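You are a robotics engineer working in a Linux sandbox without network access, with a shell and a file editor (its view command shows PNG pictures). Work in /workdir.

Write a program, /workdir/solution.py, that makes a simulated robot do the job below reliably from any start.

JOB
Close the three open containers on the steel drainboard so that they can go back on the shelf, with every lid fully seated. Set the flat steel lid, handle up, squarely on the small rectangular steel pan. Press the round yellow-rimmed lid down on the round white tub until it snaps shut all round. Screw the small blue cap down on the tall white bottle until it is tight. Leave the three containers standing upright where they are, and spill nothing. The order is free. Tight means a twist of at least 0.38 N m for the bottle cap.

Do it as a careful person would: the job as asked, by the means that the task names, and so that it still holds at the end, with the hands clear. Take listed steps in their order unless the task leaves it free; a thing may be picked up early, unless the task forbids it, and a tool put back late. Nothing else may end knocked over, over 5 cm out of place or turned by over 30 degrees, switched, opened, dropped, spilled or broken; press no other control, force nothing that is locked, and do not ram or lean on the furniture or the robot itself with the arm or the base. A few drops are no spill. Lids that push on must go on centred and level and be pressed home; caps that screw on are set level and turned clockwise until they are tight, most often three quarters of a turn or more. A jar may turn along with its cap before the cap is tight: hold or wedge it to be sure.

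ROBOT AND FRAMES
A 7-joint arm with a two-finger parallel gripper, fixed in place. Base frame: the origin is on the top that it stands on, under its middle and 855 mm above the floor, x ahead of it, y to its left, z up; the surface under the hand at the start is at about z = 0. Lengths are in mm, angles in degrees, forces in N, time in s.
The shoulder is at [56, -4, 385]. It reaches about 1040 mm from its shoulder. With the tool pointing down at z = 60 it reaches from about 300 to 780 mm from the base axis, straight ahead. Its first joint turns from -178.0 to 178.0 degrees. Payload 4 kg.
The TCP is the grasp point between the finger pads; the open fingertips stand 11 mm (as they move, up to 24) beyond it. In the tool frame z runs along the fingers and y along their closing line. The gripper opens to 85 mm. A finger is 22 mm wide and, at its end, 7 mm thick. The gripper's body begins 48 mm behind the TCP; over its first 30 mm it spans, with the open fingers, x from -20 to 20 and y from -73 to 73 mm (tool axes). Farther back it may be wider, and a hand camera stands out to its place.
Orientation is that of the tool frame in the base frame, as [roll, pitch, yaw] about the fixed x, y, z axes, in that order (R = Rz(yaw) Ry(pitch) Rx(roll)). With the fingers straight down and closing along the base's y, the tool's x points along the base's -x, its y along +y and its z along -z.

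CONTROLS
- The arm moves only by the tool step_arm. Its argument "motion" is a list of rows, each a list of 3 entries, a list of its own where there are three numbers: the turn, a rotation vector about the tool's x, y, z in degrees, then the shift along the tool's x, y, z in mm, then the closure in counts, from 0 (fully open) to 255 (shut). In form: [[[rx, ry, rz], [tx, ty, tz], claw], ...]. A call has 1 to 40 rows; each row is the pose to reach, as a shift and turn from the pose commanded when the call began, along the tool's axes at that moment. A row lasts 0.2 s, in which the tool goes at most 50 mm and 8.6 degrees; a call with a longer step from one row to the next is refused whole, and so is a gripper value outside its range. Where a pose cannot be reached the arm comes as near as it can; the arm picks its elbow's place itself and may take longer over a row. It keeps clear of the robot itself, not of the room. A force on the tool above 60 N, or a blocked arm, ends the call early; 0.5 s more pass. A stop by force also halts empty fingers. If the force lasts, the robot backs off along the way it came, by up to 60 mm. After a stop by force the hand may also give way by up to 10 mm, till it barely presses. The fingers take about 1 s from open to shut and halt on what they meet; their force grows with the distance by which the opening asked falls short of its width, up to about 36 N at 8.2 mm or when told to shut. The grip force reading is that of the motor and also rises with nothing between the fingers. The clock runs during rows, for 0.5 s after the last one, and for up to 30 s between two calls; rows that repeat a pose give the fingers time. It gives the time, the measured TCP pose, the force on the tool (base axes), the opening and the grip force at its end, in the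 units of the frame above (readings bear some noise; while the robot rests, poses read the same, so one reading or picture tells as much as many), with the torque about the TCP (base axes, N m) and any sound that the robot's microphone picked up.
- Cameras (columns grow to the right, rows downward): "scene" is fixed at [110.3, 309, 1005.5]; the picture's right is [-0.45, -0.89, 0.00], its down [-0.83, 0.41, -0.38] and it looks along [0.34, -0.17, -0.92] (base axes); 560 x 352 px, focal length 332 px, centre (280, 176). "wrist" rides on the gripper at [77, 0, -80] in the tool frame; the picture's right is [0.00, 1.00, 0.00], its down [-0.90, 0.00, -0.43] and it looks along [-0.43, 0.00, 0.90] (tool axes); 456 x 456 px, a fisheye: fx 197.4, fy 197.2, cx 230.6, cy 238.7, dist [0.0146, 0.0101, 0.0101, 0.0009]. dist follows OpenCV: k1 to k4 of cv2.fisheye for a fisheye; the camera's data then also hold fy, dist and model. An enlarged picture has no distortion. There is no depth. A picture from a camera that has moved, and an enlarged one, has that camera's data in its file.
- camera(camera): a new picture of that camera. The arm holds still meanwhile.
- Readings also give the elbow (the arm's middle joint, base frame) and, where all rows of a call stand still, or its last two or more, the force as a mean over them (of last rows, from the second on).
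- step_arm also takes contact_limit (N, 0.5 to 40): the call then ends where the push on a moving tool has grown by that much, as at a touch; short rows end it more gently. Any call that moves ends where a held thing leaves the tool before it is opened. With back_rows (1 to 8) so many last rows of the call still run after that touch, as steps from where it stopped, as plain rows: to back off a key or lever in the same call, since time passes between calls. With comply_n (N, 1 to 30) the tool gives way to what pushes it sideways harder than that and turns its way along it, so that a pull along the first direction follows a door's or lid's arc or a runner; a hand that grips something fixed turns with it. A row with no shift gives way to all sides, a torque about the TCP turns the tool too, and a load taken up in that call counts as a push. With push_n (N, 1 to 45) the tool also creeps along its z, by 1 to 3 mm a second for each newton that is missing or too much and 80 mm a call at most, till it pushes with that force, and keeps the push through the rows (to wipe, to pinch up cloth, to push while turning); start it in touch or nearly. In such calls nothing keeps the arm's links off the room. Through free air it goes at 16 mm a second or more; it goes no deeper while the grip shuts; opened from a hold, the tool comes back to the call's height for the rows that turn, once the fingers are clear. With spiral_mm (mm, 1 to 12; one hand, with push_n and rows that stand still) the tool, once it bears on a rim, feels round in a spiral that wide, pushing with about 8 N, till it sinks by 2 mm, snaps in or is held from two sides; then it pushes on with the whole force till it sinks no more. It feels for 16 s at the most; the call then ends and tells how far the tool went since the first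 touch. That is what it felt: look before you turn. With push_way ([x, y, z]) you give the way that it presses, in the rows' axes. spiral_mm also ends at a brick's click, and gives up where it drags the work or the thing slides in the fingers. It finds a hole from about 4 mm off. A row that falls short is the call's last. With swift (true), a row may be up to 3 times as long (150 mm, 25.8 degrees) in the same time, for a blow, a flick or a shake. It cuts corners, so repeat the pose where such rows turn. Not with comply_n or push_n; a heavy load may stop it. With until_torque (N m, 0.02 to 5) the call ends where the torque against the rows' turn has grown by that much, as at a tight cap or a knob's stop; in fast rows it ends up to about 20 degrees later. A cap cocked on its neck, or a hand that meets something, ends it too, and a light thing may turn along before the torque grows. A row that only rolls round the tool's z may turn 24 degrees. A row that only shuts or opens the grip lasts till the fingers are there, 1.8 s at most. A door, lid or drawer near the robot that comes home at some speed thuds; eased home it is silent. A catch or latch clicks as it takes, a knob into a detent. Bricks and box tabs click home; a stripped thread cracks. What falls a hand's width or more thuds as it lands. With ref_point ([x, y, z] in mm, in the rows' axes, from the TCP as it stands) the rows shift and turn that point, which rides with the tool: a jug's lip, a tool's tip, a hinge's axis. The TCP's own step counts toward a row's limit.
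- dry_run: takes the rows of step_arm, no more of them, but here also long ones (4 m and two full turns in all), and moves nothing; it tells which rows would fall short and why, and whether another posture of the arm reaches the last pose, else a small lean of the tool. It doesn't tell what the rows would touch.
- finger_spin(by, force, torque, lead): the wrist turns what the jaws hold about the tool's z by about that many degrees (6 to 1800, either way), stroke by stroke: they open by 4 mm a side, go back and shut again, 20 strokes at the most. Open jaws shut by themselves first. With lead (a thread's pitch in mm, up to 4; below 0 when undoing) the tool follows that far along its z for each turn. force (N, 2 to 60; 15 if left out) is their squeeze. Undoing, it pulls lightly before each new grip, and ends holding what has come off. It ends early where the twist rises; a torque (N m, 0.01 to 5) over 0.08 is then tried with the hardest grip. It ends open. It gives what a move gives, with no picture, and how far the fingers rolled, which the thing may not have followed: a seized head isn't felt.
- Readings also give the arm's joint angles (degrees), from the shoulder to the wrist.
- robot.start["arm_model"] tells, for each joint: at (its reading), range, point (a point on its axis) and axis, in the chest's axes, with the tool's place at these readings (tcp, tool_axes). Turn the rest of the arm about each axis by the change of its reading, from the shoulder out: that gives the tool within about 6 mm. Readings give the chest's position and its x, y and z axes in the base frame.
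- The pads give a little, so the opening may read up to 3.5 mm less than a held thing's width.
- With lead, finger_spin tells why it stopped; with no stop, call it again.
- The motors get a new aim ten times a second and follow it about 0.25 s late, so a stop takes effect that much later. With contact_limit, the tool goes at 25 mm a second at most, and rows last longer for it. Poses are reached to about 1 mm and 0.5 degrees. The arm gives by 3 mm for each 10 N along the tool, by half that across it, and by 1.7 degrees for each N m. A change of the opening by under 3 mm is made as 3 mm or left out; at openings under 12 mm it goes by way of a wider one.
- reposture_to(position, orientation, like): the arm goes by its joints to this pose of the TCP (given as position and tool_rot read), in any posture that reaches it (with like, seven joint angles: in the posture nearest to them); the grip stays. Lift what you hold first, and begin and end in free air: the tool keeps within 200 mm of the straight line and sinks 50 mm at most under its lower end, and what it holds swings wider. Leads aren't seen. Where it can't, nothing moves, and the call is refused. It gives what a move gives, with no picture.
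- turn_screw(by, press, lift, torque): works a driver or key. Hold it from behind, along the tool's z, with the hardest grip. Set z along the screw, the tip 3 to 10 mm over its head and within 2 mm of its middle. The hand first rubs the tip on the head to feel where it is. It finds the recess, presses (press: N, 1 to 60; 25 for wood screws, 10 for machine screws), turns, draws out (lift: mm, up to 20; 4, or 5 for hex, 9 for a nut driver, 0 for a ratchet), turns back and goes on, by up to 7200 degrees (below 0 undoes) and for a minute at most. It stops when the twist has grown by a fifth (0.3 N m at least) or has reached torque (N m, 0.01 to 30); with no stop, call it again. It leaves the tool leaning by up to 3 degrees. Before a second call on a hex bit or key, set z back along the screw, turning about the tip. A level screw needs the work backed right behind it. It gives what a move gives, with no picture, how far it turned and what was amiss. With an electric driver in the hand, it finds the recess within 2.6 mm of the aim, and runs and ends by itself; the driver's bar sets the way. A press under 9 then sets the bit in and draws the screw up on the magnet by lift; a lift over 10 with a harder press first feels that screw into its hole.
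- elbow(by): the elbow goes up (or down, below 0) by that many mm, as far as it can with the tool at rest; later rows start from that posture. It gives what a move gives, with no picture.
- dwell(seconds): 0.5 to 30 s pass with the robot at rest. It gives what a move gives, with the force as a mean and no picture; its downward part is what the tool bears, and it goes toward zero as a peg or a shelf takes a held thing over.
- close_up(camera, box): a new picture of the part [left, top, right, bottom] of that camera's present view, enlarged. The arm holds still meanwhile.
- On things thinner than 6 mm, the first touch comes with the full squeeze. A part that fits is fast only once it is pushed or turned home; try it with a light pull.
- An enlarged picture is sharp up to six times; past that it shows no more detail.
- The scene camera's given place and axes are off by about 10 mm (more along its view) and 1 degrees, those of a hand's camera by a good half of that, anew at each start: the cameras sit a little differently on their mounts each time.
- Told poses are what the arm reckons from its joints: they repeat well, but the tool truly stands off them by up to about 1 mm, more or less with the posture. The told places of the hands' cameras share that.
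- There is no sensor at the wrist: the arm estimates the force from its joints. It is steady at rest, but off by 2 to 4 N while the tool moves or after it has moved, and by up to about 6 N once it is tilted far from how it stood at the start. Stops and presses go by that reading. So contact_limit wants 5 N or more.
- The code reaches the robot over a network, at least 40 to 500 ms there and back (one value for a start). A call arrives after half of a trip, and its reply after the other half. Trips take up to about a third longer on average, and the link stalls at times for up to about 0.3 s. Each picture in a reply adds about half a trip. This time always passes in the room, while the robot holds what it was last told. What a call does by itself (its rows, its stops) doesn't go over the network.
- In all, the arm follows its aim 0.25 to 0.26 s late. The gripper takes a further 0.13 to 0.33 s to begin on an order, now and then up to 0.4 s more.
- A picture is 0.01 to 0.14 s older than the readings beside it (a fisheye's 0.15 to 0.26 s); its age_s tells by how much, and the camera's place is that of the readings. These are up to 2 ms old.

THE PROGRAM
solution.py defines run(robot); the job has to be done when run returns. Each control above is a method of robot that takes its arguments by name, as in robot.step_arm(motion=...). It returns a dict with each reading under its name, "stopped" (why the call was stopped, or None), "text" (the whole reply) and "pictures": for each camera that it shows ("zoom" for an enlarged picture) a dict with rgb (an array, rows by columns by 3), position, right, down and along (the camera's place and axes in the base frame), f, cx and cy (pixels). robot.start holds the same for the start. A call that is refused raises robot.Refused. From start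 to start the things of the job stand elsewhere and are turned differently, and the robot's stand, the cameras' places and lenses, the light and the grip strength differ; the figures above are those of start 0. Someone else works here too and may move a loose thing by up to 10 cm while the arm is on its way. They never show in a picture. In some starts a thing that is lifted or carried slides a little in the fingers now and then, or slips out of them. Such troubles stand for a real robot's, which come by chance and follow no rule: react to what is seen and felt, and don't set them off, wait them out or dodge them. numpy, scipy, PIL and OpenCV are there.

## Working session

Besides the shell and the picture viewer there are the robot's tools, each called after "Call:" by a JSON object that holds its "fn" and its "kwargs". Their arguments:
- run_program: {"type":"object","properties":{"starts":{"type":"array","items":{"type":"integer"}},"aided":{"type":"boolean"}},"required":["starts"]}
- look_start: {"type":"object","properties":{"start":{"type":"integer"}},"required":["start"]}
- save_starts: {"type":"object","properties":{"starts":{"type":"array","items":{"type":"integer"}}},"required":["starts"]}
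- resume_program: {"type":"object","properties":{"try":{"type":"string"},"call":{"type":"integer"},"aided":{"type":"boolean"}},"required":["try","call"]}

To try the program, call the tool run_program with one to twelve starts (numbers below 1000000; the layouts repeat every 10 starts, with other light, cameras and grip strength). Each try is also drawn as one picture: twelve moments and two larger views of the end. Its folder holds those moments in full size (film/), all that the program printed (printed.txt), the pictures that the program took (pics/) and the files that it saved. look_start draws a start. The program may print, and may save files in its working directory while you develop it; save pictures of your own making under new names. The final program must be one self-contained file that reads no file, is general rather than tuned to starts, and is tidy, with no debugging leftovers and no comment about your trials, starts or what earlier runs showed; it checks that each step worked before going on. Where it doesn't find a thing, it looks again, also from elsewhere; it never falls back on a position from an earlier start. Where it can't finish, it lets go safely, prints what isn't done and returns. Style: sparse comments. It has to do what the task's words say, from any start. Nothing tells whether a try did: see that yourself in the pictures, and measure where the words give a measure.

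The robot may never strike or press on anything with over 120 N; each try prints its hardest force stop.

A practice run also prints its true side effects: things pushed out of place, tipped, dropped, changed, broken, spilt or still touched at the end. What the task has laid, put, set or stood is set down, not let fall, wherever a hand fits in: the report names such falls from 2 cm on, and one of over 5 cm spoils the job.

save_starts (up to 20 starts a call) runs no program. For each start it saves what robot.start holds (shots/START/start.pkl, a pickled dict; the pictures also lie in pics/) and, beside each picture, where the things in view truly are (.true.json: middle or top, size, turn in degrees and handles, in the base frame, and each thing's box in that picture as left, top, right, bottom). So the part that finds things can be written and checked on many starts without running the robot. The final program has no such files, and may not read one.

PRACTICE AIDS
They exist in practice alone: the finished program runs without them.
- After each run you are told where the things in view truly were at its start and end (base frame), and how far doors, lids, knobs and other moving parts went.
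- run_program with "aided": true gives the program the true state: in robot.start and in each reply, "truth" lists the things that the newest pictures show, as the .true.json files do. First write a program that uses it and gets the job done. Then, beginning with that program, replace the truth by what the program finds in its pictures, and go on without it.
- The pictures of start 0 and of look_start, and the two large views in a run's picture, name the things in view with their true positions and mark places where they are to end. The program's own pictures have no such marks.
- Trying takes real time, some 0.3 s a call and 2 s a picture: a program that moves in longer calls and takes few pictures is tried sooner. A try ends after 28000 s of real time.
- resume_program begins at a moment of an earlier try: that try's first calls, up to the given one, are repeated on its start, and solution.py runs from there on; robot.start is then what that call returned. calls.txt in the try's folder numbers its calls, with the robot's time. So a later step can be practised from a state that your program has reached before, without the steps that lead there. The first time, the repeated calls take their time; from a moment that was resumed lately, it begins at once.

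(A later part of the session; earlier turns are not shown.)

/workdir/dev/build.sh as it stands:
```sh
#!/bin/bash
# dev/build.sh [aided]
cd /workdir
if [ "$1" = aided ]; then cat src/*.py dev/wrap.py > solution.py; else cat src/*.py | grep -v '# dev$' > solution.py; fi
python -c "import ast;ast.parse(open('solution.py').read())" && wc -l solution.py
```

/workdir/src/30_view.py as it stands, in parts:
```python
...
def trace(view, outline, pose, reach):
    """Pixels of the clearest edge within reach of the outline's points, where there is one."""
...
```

Call:
{"fn": "run_program", "kwargs": {"starts": [3660,1007,41,56,25,34,32,53,58,39,55,1014], "aided": true}}

```text
start 3660: the program ran to its end; ended at 634 s after 288 calls; force stops 0; side effects: none; picture: runs/073_start3660/film.png
truly, at the start (base frame, mm): steel pan lid middle [305.0, 373.0, 18.0], turned -171.0 degrees; sixth size steel pan middle [574.0, 312.0, 33.0], turned -85.0 degrees; soda crystals tub middle [386.0, 177.0, 54.0], turned 112.0 degrees; pot detergent bottle middle [591.0, 80.0, 119.0], turned -173.0 degrees
truly, at the end (base frame, mm): steel pan lid middle [305.0, 373.0, 18.0], turned -171.0 degrees; sixth size steel pan middle [574.0, 312.0, 33.0], turned -85.0 degrees; pot detergent bottle middle [591.0, 80.0, 119.0], turned -173.0 degrees; lid middle [388.0, 173.0, 107.0], turned -58.0 degrees; bottle cap middle [280.0, 230.0, 9.0], turned -90.0 degrees
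truly, parts that move: left swing spout turns from -70 (shut) to 70 (open) degrees: -38 at the start, -38 to -38 on the way, -38 at the end; left mixer hot tap turns from 0 (shut) to 120 (open) degrees: 0 at the start, 0 to 0 on the way, 0 at the end; left mixer cold tap turns from 0 (shut) to 120 (open) degrees: 0 at the start, 0 to 0 on the way, 0 at the end
All three containers are closed. | calls 288 time 633.5 cpu 60

start 1007: the program ran to its end; ended at 510 s after 291 calls; force stops 0; side effects: none; picture: runs/073_start1007/film.png
truly, at the start (base frame, mm): steel pan lid middle [197.0, 383.0, 18.0], turned 98.0 degrees; sixth size steel pan middle [499.0, 377.0, 33.0], turned -83.0 degrees; soda crystals tub middle [519.0, 202.0, 54.0], turned 87.0 degrees; pot detergent bottle middle [543.0, 38.0, 119.0], turned 51.0 degrees; left swing spout middle [523.0, -332.0, 201.0], turned to -38.0 degrees (shut -70.0, open 70.0); left mixer hot tap middle [585.0, -280.0, 158.0], turned to 0.0 degrees (shut 0.0, open 120.0); lid middle [393.0, -20.0, 5.0], turned -90.0 degrees; left mixer cold tap middle [585.0, -480.0, 158.0], turned to 0.0 degrees (shut 0.0, open 120.0)
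truly, at the end (base frame, mm): steel pan lid middle [197.0, 383.0, 18.0], turned 98.0 degrees; sixth size steel pan middle [499.0, 377.0, 33.0], turned -83.0 degrees; soda crystals tub middle [518.0, 201.0, 54.0], turned 86.0 degrees; pot detergent bottle middle [543.0, 38.0, 119.0], turned 51.0 degrees; lid middle [517.0, 201.0, 107.0], turned -92.0 degrees; bottle cap middle [230.0, 230.0, 9.0], turned -90.0 degrees
truly, parts that move: left swing spout turns from -70 (shut) to 70 (open) degrees: -38 at the start, -38 to -38 on the way, -38 at the end; left mixer hot tap turns from 0 (shut) to 120 (open) degrees: 0 at the start, 0 to 0 on the way, 0 at the end; left mixer cold tap turns from 0 (shut) to 120 (open) degrees: 0 at the start, 0 to 0 on the way, 0 at the end
All three containers are closed. | calls 291 time 510.1 cpu 68

start 41: the program ran to its end; ended at 455 s after 258 calls; force stops 0; side effects: none; picture: runs/073_start41/film.png
truly, at the start (base frame, mm): steel pan lid middle [184.0, 315.0, 18.0], turned -96.0 degrees; sixth size steel pan middle [520.0, 347.0, 33.0], turned 23.0 degrees; soda crystals tub middle [597.0, 137.0, 54.0], turned 22.0 degrees; pot detergent bottle middle [346.0, 81.0, 119.0], turned -157.0 degrees; bottle cap middle [280.0, 180.0, 9.0], turned -90.0 degrees
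truly, at the end (base frame, mm): steel pan lid middle [184.0, 315.0, 18.0], turned -96.0 degrees; sixth size steel pan middle [520.0, 347.0, 33.0], turned 23.0 degrees; soda crystals tub middle [598.0, 136.0, 54.0], turned 22.0 degrees; pot detergent bottle middle [346.0, 81.0, 119.0], turned -157.0 degrees; lid middle [598.0, 136.0, 107.0], turned -91.0 degrees; bottle cap middle [280.0, 180.0, 9.0], turned -90.0 degrees
truly, parts that move: left swing spout turns from -70 (shut) to 70 (open) degrees: -38 at the start, -38 to -38 on the way, -38 at the end; left mixer hot tap turns from 0 (shut) to 120 (open) degrees: 0 at the start, 0 to 0 on the way, 0 at the end
All three containers are closed. | calls 257 time 454.8 cpu 56

start 56: the program ran to its end; ended at 529 s after 260 calls; force stops 0; side effects: none; picture: runs/073_start56/film.png
truly, at the start (base frame, mm): steel pan lid middle [121.0, 349.0, 18.0], turned 54.0 degrees; sixth size steel pan middle [543.0, 432.0, 33.0], turned -29.0 degrees; soda crystals tub middle [394.0, 219.0, 54.0], turned -178.0 degrees; pot detergent bottle middle [544.0, 170.0, 119.0], turned 141.0 degrees
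truly, at the end (base frame, mm): steel pan lid middle [121.0, 349.0, 18.0], turned 54.0 degrees; sixth size steel pan middle [543.0, 432.0, 33.0], turned -29.0 degrees; soda crystals tub middle [395.0, 215.0, 54.0], turned -177.0 degrees; pot detergent bottle middle [544.0, 170.0, 119.0], turned 141.0 degrees; lid middle [395.0, 215.0, 106.0], turned -59.0 degrees; bottle cap middle [280.0, 230.0, 9.0], turned -90.0 degrees
truly, parts that move: left swing spout turns from -70 (shut) to 70 (open) degrees: -38 at the start, -38 to -38 on the way, -38 at the end; left mixer hot tap turns from 0 (shut) to 120 (open) degrees: 0 at the start, 0 to 0 on the way, 0 at the end
All three containers are closed. | calls 260 time 528.6 cpu 57

start 25: the program ran to its end; ended at 583 s after 287 calls; force stops 0; side effects: none; picture: runs/073_start25/film.png
truly, at the start (base frame, mm): steel pan lid middle [205.0, 372.0, 18.0], turned 6.0 degrees; sixth size steel pan middle [433.0, 446.0, 33.0], turned 170.0 degrees; soda crystals tub middle [551.0, 271.0, 54.0], turned -6.0 degrees; pot detergent bottle middle [569.0, 41.0, 119.0], turned 168.0 degrees
truly, at the end (base frame, mm): steel pan lid middle [205.0, 372.0, 18.0], turned 6.0 degrees; sixth size steel pan middle [433.0, 446.0, 33.0], turned 170.0 degrees; soda crystals tub middle [551.0, 272.0, 54.0], turned -4.0 degrees; pot detergent bottle middle [569.0, 41.0, 119.0], turned 168.0 degrees; lid middle [551.0, 272.0, 107.0], turned -149.0 degrees; bottle cap middle [280.0, 230.0, 9.0], turned -90.0 degrees
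truly, parts that move: left swing spout turns from -70 (shut) to 70 (open) degrees: -38 at the start, -38 to -38 on the way, -38 at the end; left mixer hot tap turns from 0 (shut) to 120 (open) degrees: 0 at the start, 0 to 0 on the way, 0 at the end
All three containers are closed. | calls 287 time 582.9 cpu 57

start 34: the program ran to its end; ended at 453 s after 259 calls; force stops 0; side effects: none; picture: runs/073_start34/film.png
truly, at the start (base frame, mm): steel pan lid middle [180.0, 363.0, 18.0], turned 3.0 degrees; sixth size steel pan middle [450.0, 437.0, 33.0], turned -117.0 degrees; soda crystals tub middle [418.0, 172.0, 54.0], turned -2.0 degrees; pot detergent bottle middle [550.0, 43.0, 119.0], turned -61.0 degrees; left swing spout middle [573.0, -332.0, 201.0], turned to -38.0 degrees (shut -70.0, open 70.0); left mixer hot tap middle [635.0, -280.0, 158.0], turned to 0.0 degrees (shut 0.0, open 120.0); lid middle [400.0, 9.0, 5.0], turned -90.0 degrees
truly, at the end (base frame, mm): steel pan lid middle [180.0, 363.0, 18.0], turned 3.0 degrees; sixth size steel pan middle [450.0, 437.0, 33.0], turned -117.0 degrees; soda crystals tub middle [418.0, 170.0, 54.0], turned -2.0 degrees; pot detergent bottle middle [550.0, 43.0, 119.0], turned -61.0 degrees; lid middle [418.0, 170.0, 106.0], turned -74.0 degrees; bottle cap middle [280.0, 230.0, 9.0], turned -90.0 degrees
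truly, parts that move: left swing spout turns from -70 (shut) to 70 (open) degrees: -38 at the start, -38 to -38 on the way, -38 at the end; left mixer hot tap turns from 0 (shut) to 120 (open) degrees: 0 at the start, 0 to 0 on the way, 0 at the end
All three containers are closed. | calls 259 time 452.6 cpu 62

start 32: the program ran to its end; ended at 515 s after 280 calls; force stops 0; side effects: none; picture: runs/073_start32/film.png
truly, at the start (base frame, mm): steel pan lid middle [244.0, 455.0, 18.0], turned -101.0 degrees; sixth size steel pan middle [564.0, 412.0, 33.0], turned 114.0 degrees; soda crystals tub middle [445.0, 181.0, 54.0], turned 57.0 degrees; pot detergent bottle middle [581.0, 68.0, 119.0], turned -91.0 degrees
truly, at the end (base frame, mm): steel pan lid middle [244.0, 455.0, 18.0], turned -101.0 degrees; sixth size steel pan middle [564.0, 412.0, 33.0], turned 114.0 degrees; pot detergent bottle middle [581.0, 68.0, 119.0], turned -91.0 degrees; lid middle [390.0, 196.0, 106.0], turned -60.0 degrees; bottle cap middle [280.0, 230.0, 9.0], turned -90.0 degrees
truly, parts that move: left swing spout turns from -70 (shut) to 70 (open) degrees: -38 at the start, -38 to -38 on the way, -38 at the end; left mixer hot tap turns from 0 (shut) to 120 (open) degrees: 0 at the start, 0 to 0 on the way, 0 at the end; left mixer cold tap turns from 0 (shut) to 120 (open) degrees: 0 at the start, 0 to 0 on the way, 0 at the end
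All three containers are closed. | calls 280 time 514.9 cpu 64

start 53: the program ran to its end; ended at 473 s after 266 calls; force stops 0; side effects: none; picture: runs/073_start53/film.png
truly, at the start (base frame, mm): steel pan lid middle [197.0, 435.0, 18.0], turned -126.0 degrees; sixth size steel pan middle [535.0, 425.0, 33.0], turned 176.0 degrees; soda crystals tub middle [428.0, 129.0, 54.0], turned 135.0 degrees; pot detergent bottle middle [558.0, -62.0, 119.0], turned -177.0 degrees
truly, at the end (base frame, mm): steel pan lid middle [197.0, 435.0, 18.0], turned -126.0 degrees; sixth size steel pan middle [535.0, 425.0, 33.0], turned 176.0 degrees; soda crystals tub middle [427.0, 125.0, 54.0], turned 135.0 degrees; pot detergent bottle middle [558.0, -62.0, 119.0], turned -177.0 degrees; lid middle [427.0, 125.0, 106.0], turned -73.0 degrees; bottle cap middle [280.0, 230.0, 9.0], turned -90.0 degrees
truly, parts that move: left swing spout turns from -70 (shut) to 70 (open) degrees: -38 at the start, -38 to -38 on the way, -38 at the end; left mixer hot tap turns from 0 (shut) to 120 (open) degrees: 0 at the start, 0 to 0 on the way, 0 at the end
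All three containers are closed. | calls 266 time 472.9 cpu 61

start 58: the program ran to its end; ended at 531 s after 286 calls; force stops 0; side effects: none; picture: runs/073_start58/film.png
truly, at the start (base frame, mm): steel pan lid middle [391.0, 233.0, 18.0], turned 10.0 degrees; sixth size steel pan middle [633.0, -90.0, 33.0], turned 130.0 degrees; soda crystals tub middle [457.0, -180.0, 54.0], turned -111.0 degrees; pot detergent bottle middle [374.0, -366.0, 119.0], turned 30.0 degrees; bottle cap middle [325.0, 0.0, 9.0], turned -135.0 degrees; lid middle [265.0, -293.0, 5.0], turned -135.0 degrees
truly, at the end (base frame, mm): steel pan lid middle [391.0, 233.0, 18.0], turned 10.0 degrees; sixth size steel pan middle [633.0, -90.0, 33.0], turned 130.0 degrees; soda crystals tub middle [456.0, -175.0, 54.0], turned -108.0 degrees; pot detergent bottle middle [374.0, -366.0, 119.0], turned 30.0 degrees; lid middle [456.0, -175.0, 106.0], turned 121.0 degrees; bottle cap middle [325.0, 0.0, 9.0], turned -135.0 degrees
truly, parts that move: left swing spout turns from -70 (shut) to 70 (open) degrees: -38 at the start, -38 to -38 on the way, -38 at the end; left mixer hot tap turns from 0 (shut) to 120 (open) degrees: 0 at the start, 0 to 0 on the way, 0 at the end
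All three containers are closed. | calls 283 time 530.9 cpu 70

start 39: the program ran to its end; ended at 641 s after 311 calls; force stops 0; side effects: none; picture: runs/073_start39/film.png
truly, at the start (base frame, mm): steel pan lid middle [385.0, 153.0, 18.0], turned 69.0 degrees; sixth size steel pan middle [559.0, -30.0, 33.0], turned 20.0 degrees; soda crystals tub middle [383.0, -192.0, 54.0], turned 167.0 degrees; pot detergent bottle middle [291.0, -390.0, 119.0], turned -92.0 degrees; bottle cap middle [290.0, -35.0, 9.0], turned -135.0 degrees
truly, at the end (base frame, mm): steel pan lid middle [385.0, 153.0, 18.0], turned 69.0 degrees; sixth size steel pan middle [559.0, -30.0, 33.0], turned 20.0 degrees; soda crystals tub middle [383.0, -190.0, 54.0], turned 167.0 degrees; pot detergent bottle middle [291.0, -390.0, 119.0], turned -92.0 degrees; lid middle [382.0, -190.0, 107.0], turned 119.0 degrees; bottle cap middle [290.0, -35.0, 9.0], turned -135.0 degrees
truly, parts that move: left swing spout turns from -70 (shut) to 70 (open) degrees: -38 at the start, -38 to -38 on the way, -38 at the end; left mixer hot tap turns from 0 (shut) to 120 (open) degrees: 0 at the start, 0 to 0 on the way, 0 at the end; left mixer cold tap turns from 0 (shut) to 120 (open) degrees: 0 at the start, 0 to 0 on the way, 0 at the end
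All three containers are closed. | calls 307 time 641.0 cpu 69

start 55: the program ran to its end; ended at 536 s after 287 calls; force stops 0; side effects: none; picture: runs/073_start55/film.png
truly, at the start (base frame, mm): steel pan lid middle [205.0, 372.0, 18.0], turned 6.0 degrees; sixth size steel pan middle [433.0, 446.0, 33.0], turned 170.0 degrees; soda crystals tub middle [551.0, 271.0, 54.0], turned -6.0 degrees; pot detergent bottle middle [569.0, 41.0, 119.0], turned 168.0 degrees; left swing spout middle [573.0, -332.0, 201.0], turned to -38.0 degrees (shut -70.0, open 70.0)
truly, at the end (base frame, mm): steel pan lid middle [205.0, 372.0, 18.0], turned 6.0 degrees; sixth size steel pan middle [433.0, 446.0, 33.0], turned 170.0 degrees; soda crystals tub middle [550.0, 273.0, 54.0], turned -5.0 degrees; pot detergent bottle middle [569.0, 41.0, 119.0], turned 168.0 degrees; lid middle [550.0, 273.0, 106.0], turned -163.0 degrees; bottle cap middle [280.0, 230.0, 9.0], turned -90.0 degrees
truly, parts that move: left swing spout turns from -70 (shut) to 70 (open) degrees: -38 at the start, -38 to -38 on the way, -38 at the end; left mixer cold tap turns from 0 (shut) to 120 (open) degrees: 0 at the start, 0 to 0 on the way, 0 at the end; left mixer hot tap turns from 0 (shut) to 120 (open) degrees: 0 at the start, 0 to 0 on the way, 0 at the end
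All three containers are closed. | calls 287 time 536.4 cpu 66

start 1014: the program ran to its end; ended at 436 s after 243 calls; force stops 0; side effects: none; picture: runs/073_start1014/film.png
truly, at the start (base frame, mm): steel pan lid middle [180.0, 363.0, 18.0], turned 3.0 degrees; sixth size steel pan middle [450.0, 437.0, 33.0], turned -117.0 degrees; soda crystals tub middle [418.0, 172.0, 54.0], turned -2.0 degrees; pot detergent bottle middle [550.0, 43.0, 119.0], turned -61.0 degrees; left swing spout middle [573.0, -332.0, 201.0], turned to -38.0 degrees (shut -70.0, open 70.0); left mixer hot tap middle [635.0, -280.0, 158.0], turned to 0.0 degrees (shut 0.0, open 120.0); lid middle [400.0, 9.0, 5.0], turned -90.0 degrees
truly, at the end (base frame, mm): steel pan lid middle [180.0, 363.0, 18.0], turned 3.0 degrees; sixth size steel pan middle [450.0, 437.0, 33.0], turned -117.0 degrees; soda crystals tub middle [418.0, 169.0, 54.0], turned -2.0 degrees; pot detergent bottle middle [550.0, 43.0, 119.0], turned -61.0 degrees; lid middle [418.0, 169.0, 107.0], turned -75.0 degrees; bottle cap middle [280.0, 230.0, 9.0], turned -90.0 degrees
truly, parts that move: left swing spout turns from -70 (shut) to 70 (open) degrees: -38 at the start, -38 to -38 on the way, -38 at the end; left mixer hot tap turns from 0 (shut) to 120 (open) degrees: 0 at the start, 0 to 0 on the way, 0 at the end; left mixer cold tap turns from 0 (shut) to 120 (open) degrees: 0 at the start, 0 to 0 on the way, 0 at the end
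All three containers are closed. | calls 243 time 435.8 cpu 57
```

```bash
cd /workdir && cat > dev/lay.sh <<'E'
for r in "$@"; do for d in $(ls -d runs/${r}_start*); do [ -f $d/trace.txt ] && echo "${d##*/}: $(grep -E '== laid' $d/trace.txt | cut -c10-90 | tr '\n' ' ') | $(grep -E '^slope' $d/trace.txt | cut -c7-16 | tr '\n' ';')| $(grep 'in hand yellow' $d/trace.txt | tail -n1 | sed 's/.*shift//' | cut -c1-62) | $(grep '^tub' $d/trace.txt | cut -c5-)"; done; done | sed 's/_start/ /; s/  */ /g'
E
bash dev/lay.sh 073
```

```text
073 1007: [ 0. 0. 107.] tilt 0 tub moved [-1.9 1.2 0. ] | [0.1 0.1 0;| [-1.3 -0.4 -0.3] tilt 11 true 11 err [-0.9 0.1 0.8] w 9.1 | True [111.8 111.5 111.5]
073 1014: [ 1. 0.3 110. ] tilt 3 tub moved [-2.9 -0.8 0. ] | [-0. -0.1;| [-0.7 -0.5 -0. ] tilt 13 true 13 err [-0.8 -0.6 -0.4] w 9.3 | True [111.1 111.1 111.1]
073 25: [ 1. 0. 110.] tilt 4 tub moved [-2. -1. 0.] | [-2.5 0.5;[ 0. -0.1;| [-2.1 0.4 0.8] tilt 11 true 12 err [-1.1 -0.1 0.1] w 9.2 | True [110.9 110.9 111. ]
073 32: [ 0. -1. 107.] tilt 0 tub moved [-3. -1. 0.] | [-0.1 0.1;| [-1.6 0.6 1.1] tilt 10 true 11 err [-2. -0.4 1.8] w 9.2 | True [110.1 110. 110. ]
073 34: [ -1.2 0.7 107. ] tilt 0 tub moved [-1.9 -0.5 0. ] | [0. 0.4 0;| [-0.8 12. -2.1] tilt 11 true 12 err [-1.4 0.6 0. ] w 9.6 | True [110. 109.9 109.7]
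073 3660: [ 1. 0. 110.] tilt 3 tub moved [-5. -2. 0.] | [1.1 0.6 0;[-0. -0.1;| [-3.7 1. 1.8] tilt 11 true 11 err [-1.8 0.3 1.9] w 9.3 | True [111.6 111.4 111.4]
073 39: [ 0. 0. 107.] tilt 0 tub moved [-2. 0. 0.] | [ 0.1 -0.2;| [-2.1 1.5 3.6] tilt 11 true 11 err [-1. 0.4 0.9] w 9.2 | True [111.3 111. 111.1]
073 41: [ 0. 0. 107.] tilt 0 tub moved [-0.9 -0.5 0. ] | [-0.1 0.1;| [-1.7 11.1 -1.6] tilt 11 true 11 err [-0.9 -0.6 0. ] w 9.8 | True [112. 111.7 111.7]
073 53: [ 0. 0. 107.] tilt 0 tub moved [-4.1 -0.1 0. ] | [-0.1 -0.1;| [ 0.2 -0.9 2.5] tilt 11 true 12 err [-0.8 -1. 1.7] w 9.2 | True [109.5 109.5 109.5]
073 55: [ 0. 0. 107.] tilt 0 tub moved [-2.9 -0.8 0. ] | [0.2 0.3 0;| [-2.1 0.3 1.6] tilt 11 true 12 err [-2.1 0. 2.2] w 9.2 | True [110.4 110.1 110. ]
073 56: [ 0. 0. 107.] tilt 0 tub moved [-4. -1. 0.] | [0.2 0.1 0;| [-1.7 0.5 0.4] tilt 11 true 12 err [-1.7 0.2 0.8] w 9.4 | True [109.8 109.8 109.7]
073 58: [ 0. 0. 107.] tilt 0 tub moved [-5. -1. 0.] | [-0.1 0.1;| [1.1 0.9 1.5] tilt 11 true 11 err [0.1 1.1 1.9] w 9.4 | True [108.1 108.2 108.2]
```

```bash
cd /workdir && dev/build.sh && cp solution.py dev/final_v3.py && awk 'length>120' solution.py | wc -l
```

```text
1499 solution.py
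0
```

Call:
{"fn": "run_program", "kwargs": {"starts": [84,85,86,87,88,89,90,91,92,93,94,95]}}

```text
start 84: the program ran to its end; ended at 818 s after 419 calls; force stops 0; side effects: none; picture: runs/074_start84/film.png
truly, at the start (base frame, mm): steel pan lid middle [180.0, 363.0, 18.0], turned 3.0 degrees; sixth size steel pan middle [450.0, 437.0, 33.0], turned -117.0 degrees; soda crystals tub middle [418.0, 172.0, 54.0], turned -2.0 degrees; pot detergent bottle middle [550.0, 43.0, 119.0], turned -61.0 degrees; left swing spout middle [573.0, -332.0, 201.0], turned to -38.0 degrees (shut -70.0, open 70.0); lid middle [400.0, 9.0, 5.0], turned -90.0 degrees; left mixer hot tap middle [635.0, -280.0, 158.0], turned to 0.0 degrees (shut 0.0, open 120.0)
truly, at the end (base frame, mm): steel pan lid middle [450.0, 437.0, 83.0], turned -117.0 degrees; sixth size steel pan middle [450.0, 437.0, 33.0], turned -117.0 degrees; soda crystals tub middle [418.0, 169.0, 54.0], turned -2.0 degrees; pot detergent bottle middle [550.0, 42.0, 119.0], turned -72.0 degrees; bottle cap middle [550.0, 42.0, 232.0], turned -121.0 degrees; lid middle [418.0, 169.0, 106.0], turned -73.0 degrees; left mixer hot tap middle [635.0, -280.0, 158.0], turned to 0.0 degrees (shut 0.0, open 120.0); left swing spout middle [573.0, -332.0, 201.0], turned to -38.0 degrees (shut -70.0, open 70.0)
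truly, parts that move: left swing spout turns from -70 (shut) to 70 (open) degrees: -38 at the start, -38 to -38 on the way, -38 at the end; left mixer hot tap turns from 0 (shut) to 120 (open) degrees: 0 at the start, 0 to 0 on the way, 0 at the end
All three containers are closed.

start 85: the program ran to its end; ended at 849 s after 478 calls; force stops 0; side effects: none; picture: runs/074_start85/film.png
truly, at the start (base frame, mm): steel pan lid middle [205.0, 372.0, 18.0], turned 6.0 degrees; sixth size steel pan middle [433.0, 446.0, 33.0], turned 170.0 degrees; soda crystals tub middle [551.0, 271.0, 54.0], turned -6.0 degrees; pot detergent bottle middle [569.0, 41.0, 119.0], turned 168.0 degrees; bottle cap middle [280.0, 230.0, 9.0], turned -90.0 degrees
truly, at the end (base frame, mm): steel pan lid middle [433.0, 446.0, 83.0], turned 170.0 degrees; sixth size steel pan middle [433.0, 446.0, 33.0], turned 170.0 degrees; soda crystals tub middle [550.0, 271.0, 54.0], turned -3.0 degrees; pot detergent bottle middle [571.0, 46.0, 119.0], turned 148.0 degrees; bottle cap middle [571.0, 46.0, 232.0], turned -90.0 degrees; lid middle [550.0, 271.0, 107.0], turned -149.0 degrees; left mixer hot tap middle [635.0, -280.0, 158.0], turned to 0.0 degrees (shut 0.0, open 120.0); left swing spout middle [573.0, -332.0, 201.0], turned to -38.0 degrees (shut -70.0, open 70.0)
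truly, parts that move: left swing spout turns from -70 (shut) to 70 (open) degrees: -38 at the start, -38 to -38 on the way, -38 at the end; left mixer hot tap turns from 0 (shut) to 120 (open) degrees: 0 at the start, 0 to 0 on the way, 0 at the end; left mixer cold tap turns from 0 (shut) to 120 (open) degrees: 0 at the start, 0 to 0 on the way, 0 at the end
Trouble: the steel lid is no longer in its place
All three containers are closed.

start 86: the program ran to its end; ended at 899 s after 546 calls; force stops 0; side effects: none; picture: runs/074_start86/film.png
truly, at the start (base frame, mm): steel pan lid middle [121.0, 349.0, 18.0], turned 54.0 degrees; sixth size steel pan middle [543.0, 432.0, 33.0], turned -29.0 degrees; soda crystals tub middle [394.0, 219.0, 54.0], turned -178.0 degrees; pot detergent bottle middle [544.0, 170.0, 119.0], turned 141.0 degrees
truly, at the end (base frame, mm): steel pan lid middle [541.0, 431.0, 83.0], turned 151.0 degrees; sixth size steel pan middle [543.0, 432.0, 33.0], turned -29.0 degrees; pot detergent bottle middle [544.0, 172.0, 119.0], turned 126.0 degrees; bottle cap middle [544.0, 172.0, 232.0], turned 4.0 degrees; lid middle [395.0, 216.0, 107.0], turned -58.0 degrees
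truly, parts that move: left swing spout turns from -70 (shut) to 70 (open) degrees: -38 at the start, -38 to -38 on the way, -38 at the end; left mixer hot tap turns from 0 (shut) to 120 (open) degrees: 0 at the start, 0 to 0 on the way, 0 at the end
Trouble: the arm was stopped: stopped in row 5: the held thing left the tool; the commanded pose is now the measured one
Trouble: the arm was stopped: the held thing left the tool; the commanded pose is now the measured one
All three containers are closed.

start 87: the program ran to its end; ended at 763 s after 427 calls; force stops 0; side effects: none; picture: runs/074_start87/film.png
truly, at the start (base frame, mm): steel pan lid middle [197.0, 383.0, 18.0], turned 98.0 degrees; sixth size steel pan middle [499.0, 377.0, 33.0], turned -83.0 degrees; soda crystals tub middle [519.0, 202.0, 54.0], turned 87.0 degrees; pot detergent bottle middle [543.0, 38.0, 119.0], turned 51.0 degrees; left swing spout middle [523.0, -332.0, 201.0], turned to -38.0 degrees (shut -70.0, open 70.0); left mixer hot tap middle [585.0, -280.0, 158.0], turned to 0.0 degrees (shut 0.0, open 120.0); lid middle [393.0, -20.0, 5.0], turned -90.0 degrees; left mixer cold tap middle [585.0, -480.0, 158.0], turned to 0.0 degrees (shut 0.0, open 120.0)
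truly, at the end (base frame, mm): steel pan lid middle [500.0, 376.0, 83.0], turned -83.0 degrees; sixth size steel pan middle [499.0, 377.0, 33.0], turned -83.0 degrees; soda crystals tub middle [519.0, 203.0, 54.0], turned 87.0 degrees; pot detergent bottle middle [541.0, 42.0, 119.0], turned 35.0 degrees; bottle cap middle [541.0, 42.0, 232.0], turned -85.0 degrees; lid middle [519.0, 203.0, 107.0], turned 176.0 degrees; left mixer hot tap middle [585.0, -280.0, 158.0], turned to 0.0 degrees (shut 0.0, open 120.0); left swing spout middle [523.0, -332.0, 201.0], turned to -38.0 degrees (shut -70.0, open 70.0)
truly, parts that move: left swing spout turns from -70 (shut) to 70 (open) degrees: -38 at the start, -38 to -38 on the way, -38 at the end; left mixer hot tap turns from 0 (shut) to 120 (open) degrees: 0 at the start, 0 to 0 on the way, 0 at the end; left mixer cold tap turns from 0 (shut) to 120 (open) degrees: 0 at the start, 0 to 0 on the way, 0 at the end
All three containers are closed.

start 88: the program ran to its end; ended at 761 s after 425 calls; force stops 0; side effects: none; picture: runs/074_start88/film.png
truly, at the start (base frame, mm): steel pan lid middle [391.0, 233.0, 18.0], turned 10.0 degrees; sixth size steel pan middle [633.0, -90.0, 33.0], turned 130.0 degrees; soda crystals tub middle [457.0, -180.0, 54.0], turned -111.0 degrees; pot detergent bottle middle [374.0, -366.0, 119.0], turned 30.0 degrees; left swing spout middle [135.0, -605.0, 201.0], turned to -38.0 degrees (shut -70.0, open 70.0); left mixer hot tap middle [216.0, -612.0, 158.0], turned to 0.0 degrees (shut 0.0, open 120.0); lid middle [265.0, -293.0, 5.0], turned -135.0 degrees
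truly, at the end (base frame, mm): steel pan lid middle [633.0, -90.0, 83.0], turned 130.0 degrees; sixth size steel pan middle [633.0, -90.0, 33.0], turned 130.0 degrees; soda crystals tub middle [454.0, -180.0, 54.0], turned -112.0 degrees; pot detergent bottle middle [376.0, -369.0, 119.0], turned 6.0 degrees; bottle cap middle [376.0, -369.0, 232.0], turned -93.0 degrees; lid middle [454.0, -180.0, 107.0], turned -118.0 degrees; left mixer hot tap middle [216.0, -612.0, 158.0], turned to 0.0 degrees (shut 0.0, open 120.0); left swing spout middle [135.0, -605.0, 201.0], turned to -38.0 degrees (shut -70.0, open 70.0)
truly, parts that move: left swing spout turns from -70 (shut) to 70 (open) degrees: -38 at the start, -38 to -38 on the way, -38 at the end; left mixer hot tap turns from 0 (shut) to 120 (open) degrees: 0 at the start, 0 to 0 on the way, 0 at the end; left mixer cold tap turns from 0 (shut) to 120 (open) degrees: 0 at the start, 0 to 0 on the way, 0 at the end
All three containers are closed.

start 89: the program ran to its end; ended at 761 s after 443 calls; force stops 1, the hardest at 60 N; side effects: none; picture: runs/074_start89/film.png
truly, at the start (base frame, mm): steel pan lid middle [385.0, 153.0, 18.0], turned 69.0 degrees; sixth size steel pan middle [559.0, -30.0, 33.0], turned 19.0 degrees; soda crystals tub middle [383.0, -192.0, 54.0], turned 167.0 degrees; pot detergent bottle middle [291.0, -390.0, 119.0], turned -92.0 degrees; bottle cap middle [290.0, -35.0, 9.0], turned -135.0 degrees
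truly, at the end (base frame, mm): steel pan lid middle [559.0, -29.0, 83.0], turned 19.0 degrees; sixth size steel pan middle [559.0, -30.0, 33.0], turned 19.0 degrees; soda crystals tub middle [383.0, -189.0, 54.0], turned 167.0 degrees; pot detergent bottle middle [289.0, -389.0, 119.0], turned -108.0 degrees; bottle cap middle [289.0, -389.0, 232.0], turned -138.0 degrees; lid middle [383.0, -189.0, 107.0], turned 116.0 degrees; left mixer hot tap middle [180.0, -647.0, 158.0], turned to 0.0 degrees (shut 0.0, open 120.0); left swing spout middle [100.0, -640.0, 201.0], turned to -38.0 degrees (shut -70.0, open 70.0)
truly, parts that move: left swing spout turns from -70 (shut) to 70 (open) degrees: -38 at the start, -38 to -38 on the way, -38 at the end; left mixer hot tap turns from 0 (shut) to 120 (open) degrees: 0 at the start, 0 to 0 on the way, 0 at the end
All three containers are closed.

start 90: the program ran to its end; ended at 949 s after 504 calls; force stops 0; side effects: none; picture: runs/074_start90/film.png
truly, at the start (base frame, mm): steel pan lid middle [305.0, 373.0, 18.0], turned -171.0 degrees; sixth size steel pan middle [574.0, 312.0, 33.0], turned -85.0 degrees; soda crystals tub middle [386.0, 177.0, 54.0], turned 112.0 degrees; pot detergent bottle middle [591.0, 80.0, 119.0], turned -173.0 degrees; bottle cap middle [280.0, 230.0, 9.0], turned -90.0 degrees; lid middle [400.0, 19.0, 5.0], turned -90.0 degrees
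truly, at the end (base frame, mm): steel pan lid middle [574.0, 311.0, 83.0], turned 94.0 degrees; sixth size steel pan middle [574.0, 312.0, 33.0], turned -85.0 degrees; soda crystals tub middle [387.0, 175.0, 54.0], turned 113.0 degrees; pot detergent bottle middle [593.0, 78.0, 119.0], turned 173.0 degrees; bottle cap middle [593.0, 78.0, 232.0], turned -105.0 degrees; lid middle [387.0, 175.0, 106.0], turned -60.0 degrees; left mixer hot tap middle [635.0, -280.0, 158.0], turned to 0.0 degrees (shut 0.0, open 120.0); left swing spout middle [573.0, -332.0, 201.0], turned to -38.0 degrees (shut -70.0, open 70.0)
truly, parts that move: left swing spout turns from -70 (shut) to 70 (open) degrees: -38 at the start, -38 to -38 on the way, -38 at the end; left mixer hot tap turns from 0 (shut) to 120 (open) degrees: 0 at the start, 0 to 0 on the way, 0 at the end
Trouble: the steel lid is no longer in its place
Trouble: the steel lid is not where it was seen
All three containers are closed.

start 91: the program ran to its end; ended at 887 s after 434 calls; force stops 0; side effects: none; picture: runs/074_start91/film.png
truly, at the start (base frame, mm): steel pan lid middle [184.0, 315.0, 18.0], turned -96.0 degrees; sixth size steel pan middle [520.0, 347.0, 33.0], turned 23.0 degrees; soda crystals tub middle [597.0, 137.0, 54.0], turned 22.0 degrees; pot detergent bottle middle [346.0, 81.0, 119.0], turned -157.0 degrees; bottle cap middle [280.0, 180.0, 9.0], turned -90.0 degrees
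truly, at the end (base frame, mm): steel pan lid middle [520.0, 346.0, 83.0], turned 23.0 degrees; sixth size steel pan middle [520.0, 347.0, 33.0], turned 23.0 degrees; soda crystals tub middle [599.0, 136.0, 54.0], turned 22.0 degrees; pot detergent bottle middle [347.0, 84.0, 119.0], turned -173.0 degrees; bottle cap middle [347.0, 84.0, 232.0], turned -42.0 degrees; lid middle [599.0, 136.0, 106.0], turned -91.0 degrees
truly, parts that move: left swing spout turns from -70 (shut) to 70 (open) degrees: -38 at the start, -38 to -38 on the way, -38 at the end; left mixer hot tap turns from 0 (shut) to 120 (open) degrees: 0 at the start, 0 to 0 on the way, 0 at the end
All three containers are closed.

start 92: the program ran to its end; ended at 774 s after 433 calls; force stops 0; side effects: none; picture: runs/074_start92/film.png
truly, at the start (base frame, mm): steel pan lid middle [244.0, 455.0, 18.0], turned -101.0 degrees; sixth size steel pan middle [564.0, 412.0, 33.0], turned 114.0 degrees; soda crystals tub middle [445.0, 181.0, 54.0], turned 57.0 degrees; pot detergent bottle middle [581.0, 68.0, 119.0], turned -91.0 degrees; lid middle [400.0, 29.0, 5.0], turned -90.0 degrees; bottle cap middle [280.0, 230.0, 9.0], turned -90.0 degrees
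truly, at the end (base frame, mm): steel pan lid middle [563.0, 412.0, 83.0], turned -66.0 degrees; sixth size steel pan middle [564.0, 412.0, 33.0], turned 114.0 degrees; soda crystals tub middle [445.0, 179.0, 54.0], turned 58.0 degrees; pot detergent bottle middle [583.0, 68.0, 119.0], turned -99.0 degrees; bottle cap middle [583.0, 68.0, 232.0], turned -2.0 degrees; lid middle [445.0, 179.0, 106.0], turned -75.0 degrees; left mixer hot tap middle [635.0, -280.0, 158.0], turned to 0.0 degrees (shut 0.0, open 120.0); left swing spout middle [573.0, -332.0, 201.0], turned to -38.0 degrees (shut -70.0, open 70.0)
truly, parts that move: left swing spout turns from -70 (shut) to 70 (open) degrees: -38 at the start, -38 to -38 on the way, -38 at the end; left mixer hot tap turns from 0 (shut) to 120 (open) degrees: 0 at the start, 0 to 0 on the way, 0 at the end
All three containers are closed.

start 93: the program ran to its end; ended at 771 s after 423 calls; force stops 0; side effects: none; picture: runs/074_start93/film.png
truly, at the start (base frame, mm): steel pan lid middle [197.0, 435.0, 18.0], turned -126.0 degrees; sixth size steel pan middle [535.0, 425.0, 33.0], turned 176.0 degrees; soda crystals tub middle [428.0, 129.0, 54.0], turned 135.0 degrees; pot detergent bottle middle [558.0, -62.0, 119.0], turned -177.0 degrees; lid middle [437.0, -20.0, 5.0], turned -90.0 degrees; bottle cap middle [280.0, 230.0, 9.0], turned -90.0 degrees
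truly, at the end (base frame, mm): steel pan lid middle [536.0, 424.0, 83.0], turned 176.0 degrees; sixth size steel pan middle [535.0, 425.0, 33.0], turned 176.0 degrees; soda crystals tub middle [428.0, 125.0, 54.0], turned 136.0 degrees; pot detergent bottle middle [560.0, -59.0, 119.0], turned 169.0 degrees; bottle cap middle [560.0, -59.0, 232.0], turned -117.0 degrees; lid middle [428.0, 125.0, 106.0], turned -72.0 degrees; left mixer hot tap middle [635.0, -280.0, 158.0], turned to 0.0 degrees (shut 0.0, open 120.0); left swing spout middle [573.0, -332.0, 201.0], turned to -38.0 degrees (shut -70.0, open 70.0)
truly, parts that move: left swing spout turns from -70 (shut) to 70 (open) degrees: -38 at the start, -38 to -38 on the way, -38 at the end; left mixer hot tap turns from 0 (shut) to 120 (open) degrees: 0 at the start, 0 to 0 on the way, 0 at the end; left mixer cold tap turns from 0 (shut) to 120 (open) degrees: 0 at the start, 0 to 0 on the way, 0 at the end
All three containers are closed.

start 94: the program ran to its end; ended at 774 s after 390 calls; force stops 0; side effects: none; picture: runs/074_start94/film.png
truly, at the start (base frame, mm): steel pan lid middle [180.0, 363.0, 18.0], turned 3.0 degrees; sixth size steel pan middle [450.0, 437.0, 33.0], turned -117.0 degrees; soda crystals tub middle [418.0, 172.0, 54.0], turned -2.0 degrees; pot detergent bottle middle [550.0, 43.0, 119.0], turned -61.0 degrees; bottle cap middle [280.0, 230.0, 9.0], turned -90.0 degrees
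truly, at the end (base frame, mm): steel pan lid middle [450.0, 437.0, 83.0], turned -117.0 degrees; sixth size steel pan middle [450.0, 437.0, 33.0], turned -117.0 degrees; soda crystals tub middle [418.0, 168.0, 54.0], turned -1.0 degrees; pot detergent bottle middle [551.0, 44.0, 119.0], turned -79.0 degrees; bottle cap middle [551.0, 44.0, 232.0], turned -135.0 degrees; lid middle [418.0, 168.0, 106.0], turned -75.0 degrees; left mixer hot tap middle [635.0, -280.0, 158.0], turned to 0.0 degrees (shut 0.0, open 120.0); left swing spout middle [573.0, -332.0, 201.0], turned to -38.0 degrees (shut -70.0, open 70.0)
truly, parts that move: left swing spout turns from -70 (shut) to 70 (open) degrees: -38 at the start, -38 to -38 on the way, -38 at the end; left mixer hot tap turns from 0 (shut) to 120 (open) degrees: 0 at the start, 0 to 0 on the way, 0 at the end
All three containers are closed.

start 95: the program ran to its end; ended at 743 s after 432 calls; force stops 0; side effects: none; picture: runs/074_start95/film.png
truly, at the start (base frame, mm): steel pan lid middle [205.0, 372.0, 18.0], turned 6.0 degrees; sixth size steel pan middle [433.0, 446.0, 33.0], turned 170.0 degrees; soda crystals tub middle [551.0, 271.0, 54.0], turned -6.0 degrees; pot detergent bottle middle [569.0, 41.0, 119.0], turned 168.0 degrees; left swing spout middle [573.0, -332.0, 201.0], turned to -38.0 degrees (shut -70.0, open 70.0); left mixer hot tap middle [635.0, -280.0, 158.0], turned to 0.0 degrees (shut 0.0, open 120.0); lid middle [400.0, 22.0, 5.0], turned -90.0 degrees
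truly, at the end (base frame, mm): steel pan lid middle [433.0, 445.0, 83.0], turned 170.0 degrees; sixth size steel pan middle [433.0, 446.0, 33.0], turned 170.0 degrees; soda crystals tub middle [550.0, 271.0, 54.0], turned -5.0 degrees; pot detergent bottle middle [568.0, 42.0, 119.0], turned 154.0 degrees; bottle cap middle [568.0, 42.0, 232.0], turned -91.0 degrees; lid middle [550.0, 271.0, 106.0], turned -173.0 degrees; left mixer hot tap middle [635.0, -280.0, 158.0], turned to 0.0 degrees (shut 0.0, open 120.0); left swing spout middle [573.0, -332.0, 201.0], turned to -38.0 degrees (shut -70.0, open 70.0)
truly, parts that move: left swing spout turns from -70 (shut) to 70 (open) degrees: -38 at the start, -38 to -38 on the way, -38 at the end; left mixer hot tap turns from 0 (shut) to 120 (open) degrees: 0 at the start, 0 to 0 on the way, 0 at the end; left mixer cold tap turns from 0 (shut) to 120 (open) degrees: 0 at the start, 0 to 0 on the way, 0 at the end
All three containers are closed.
```

```bash
cd /workdir; cmp solution.py dev/final_v3.py
```

```text
(no output)
```

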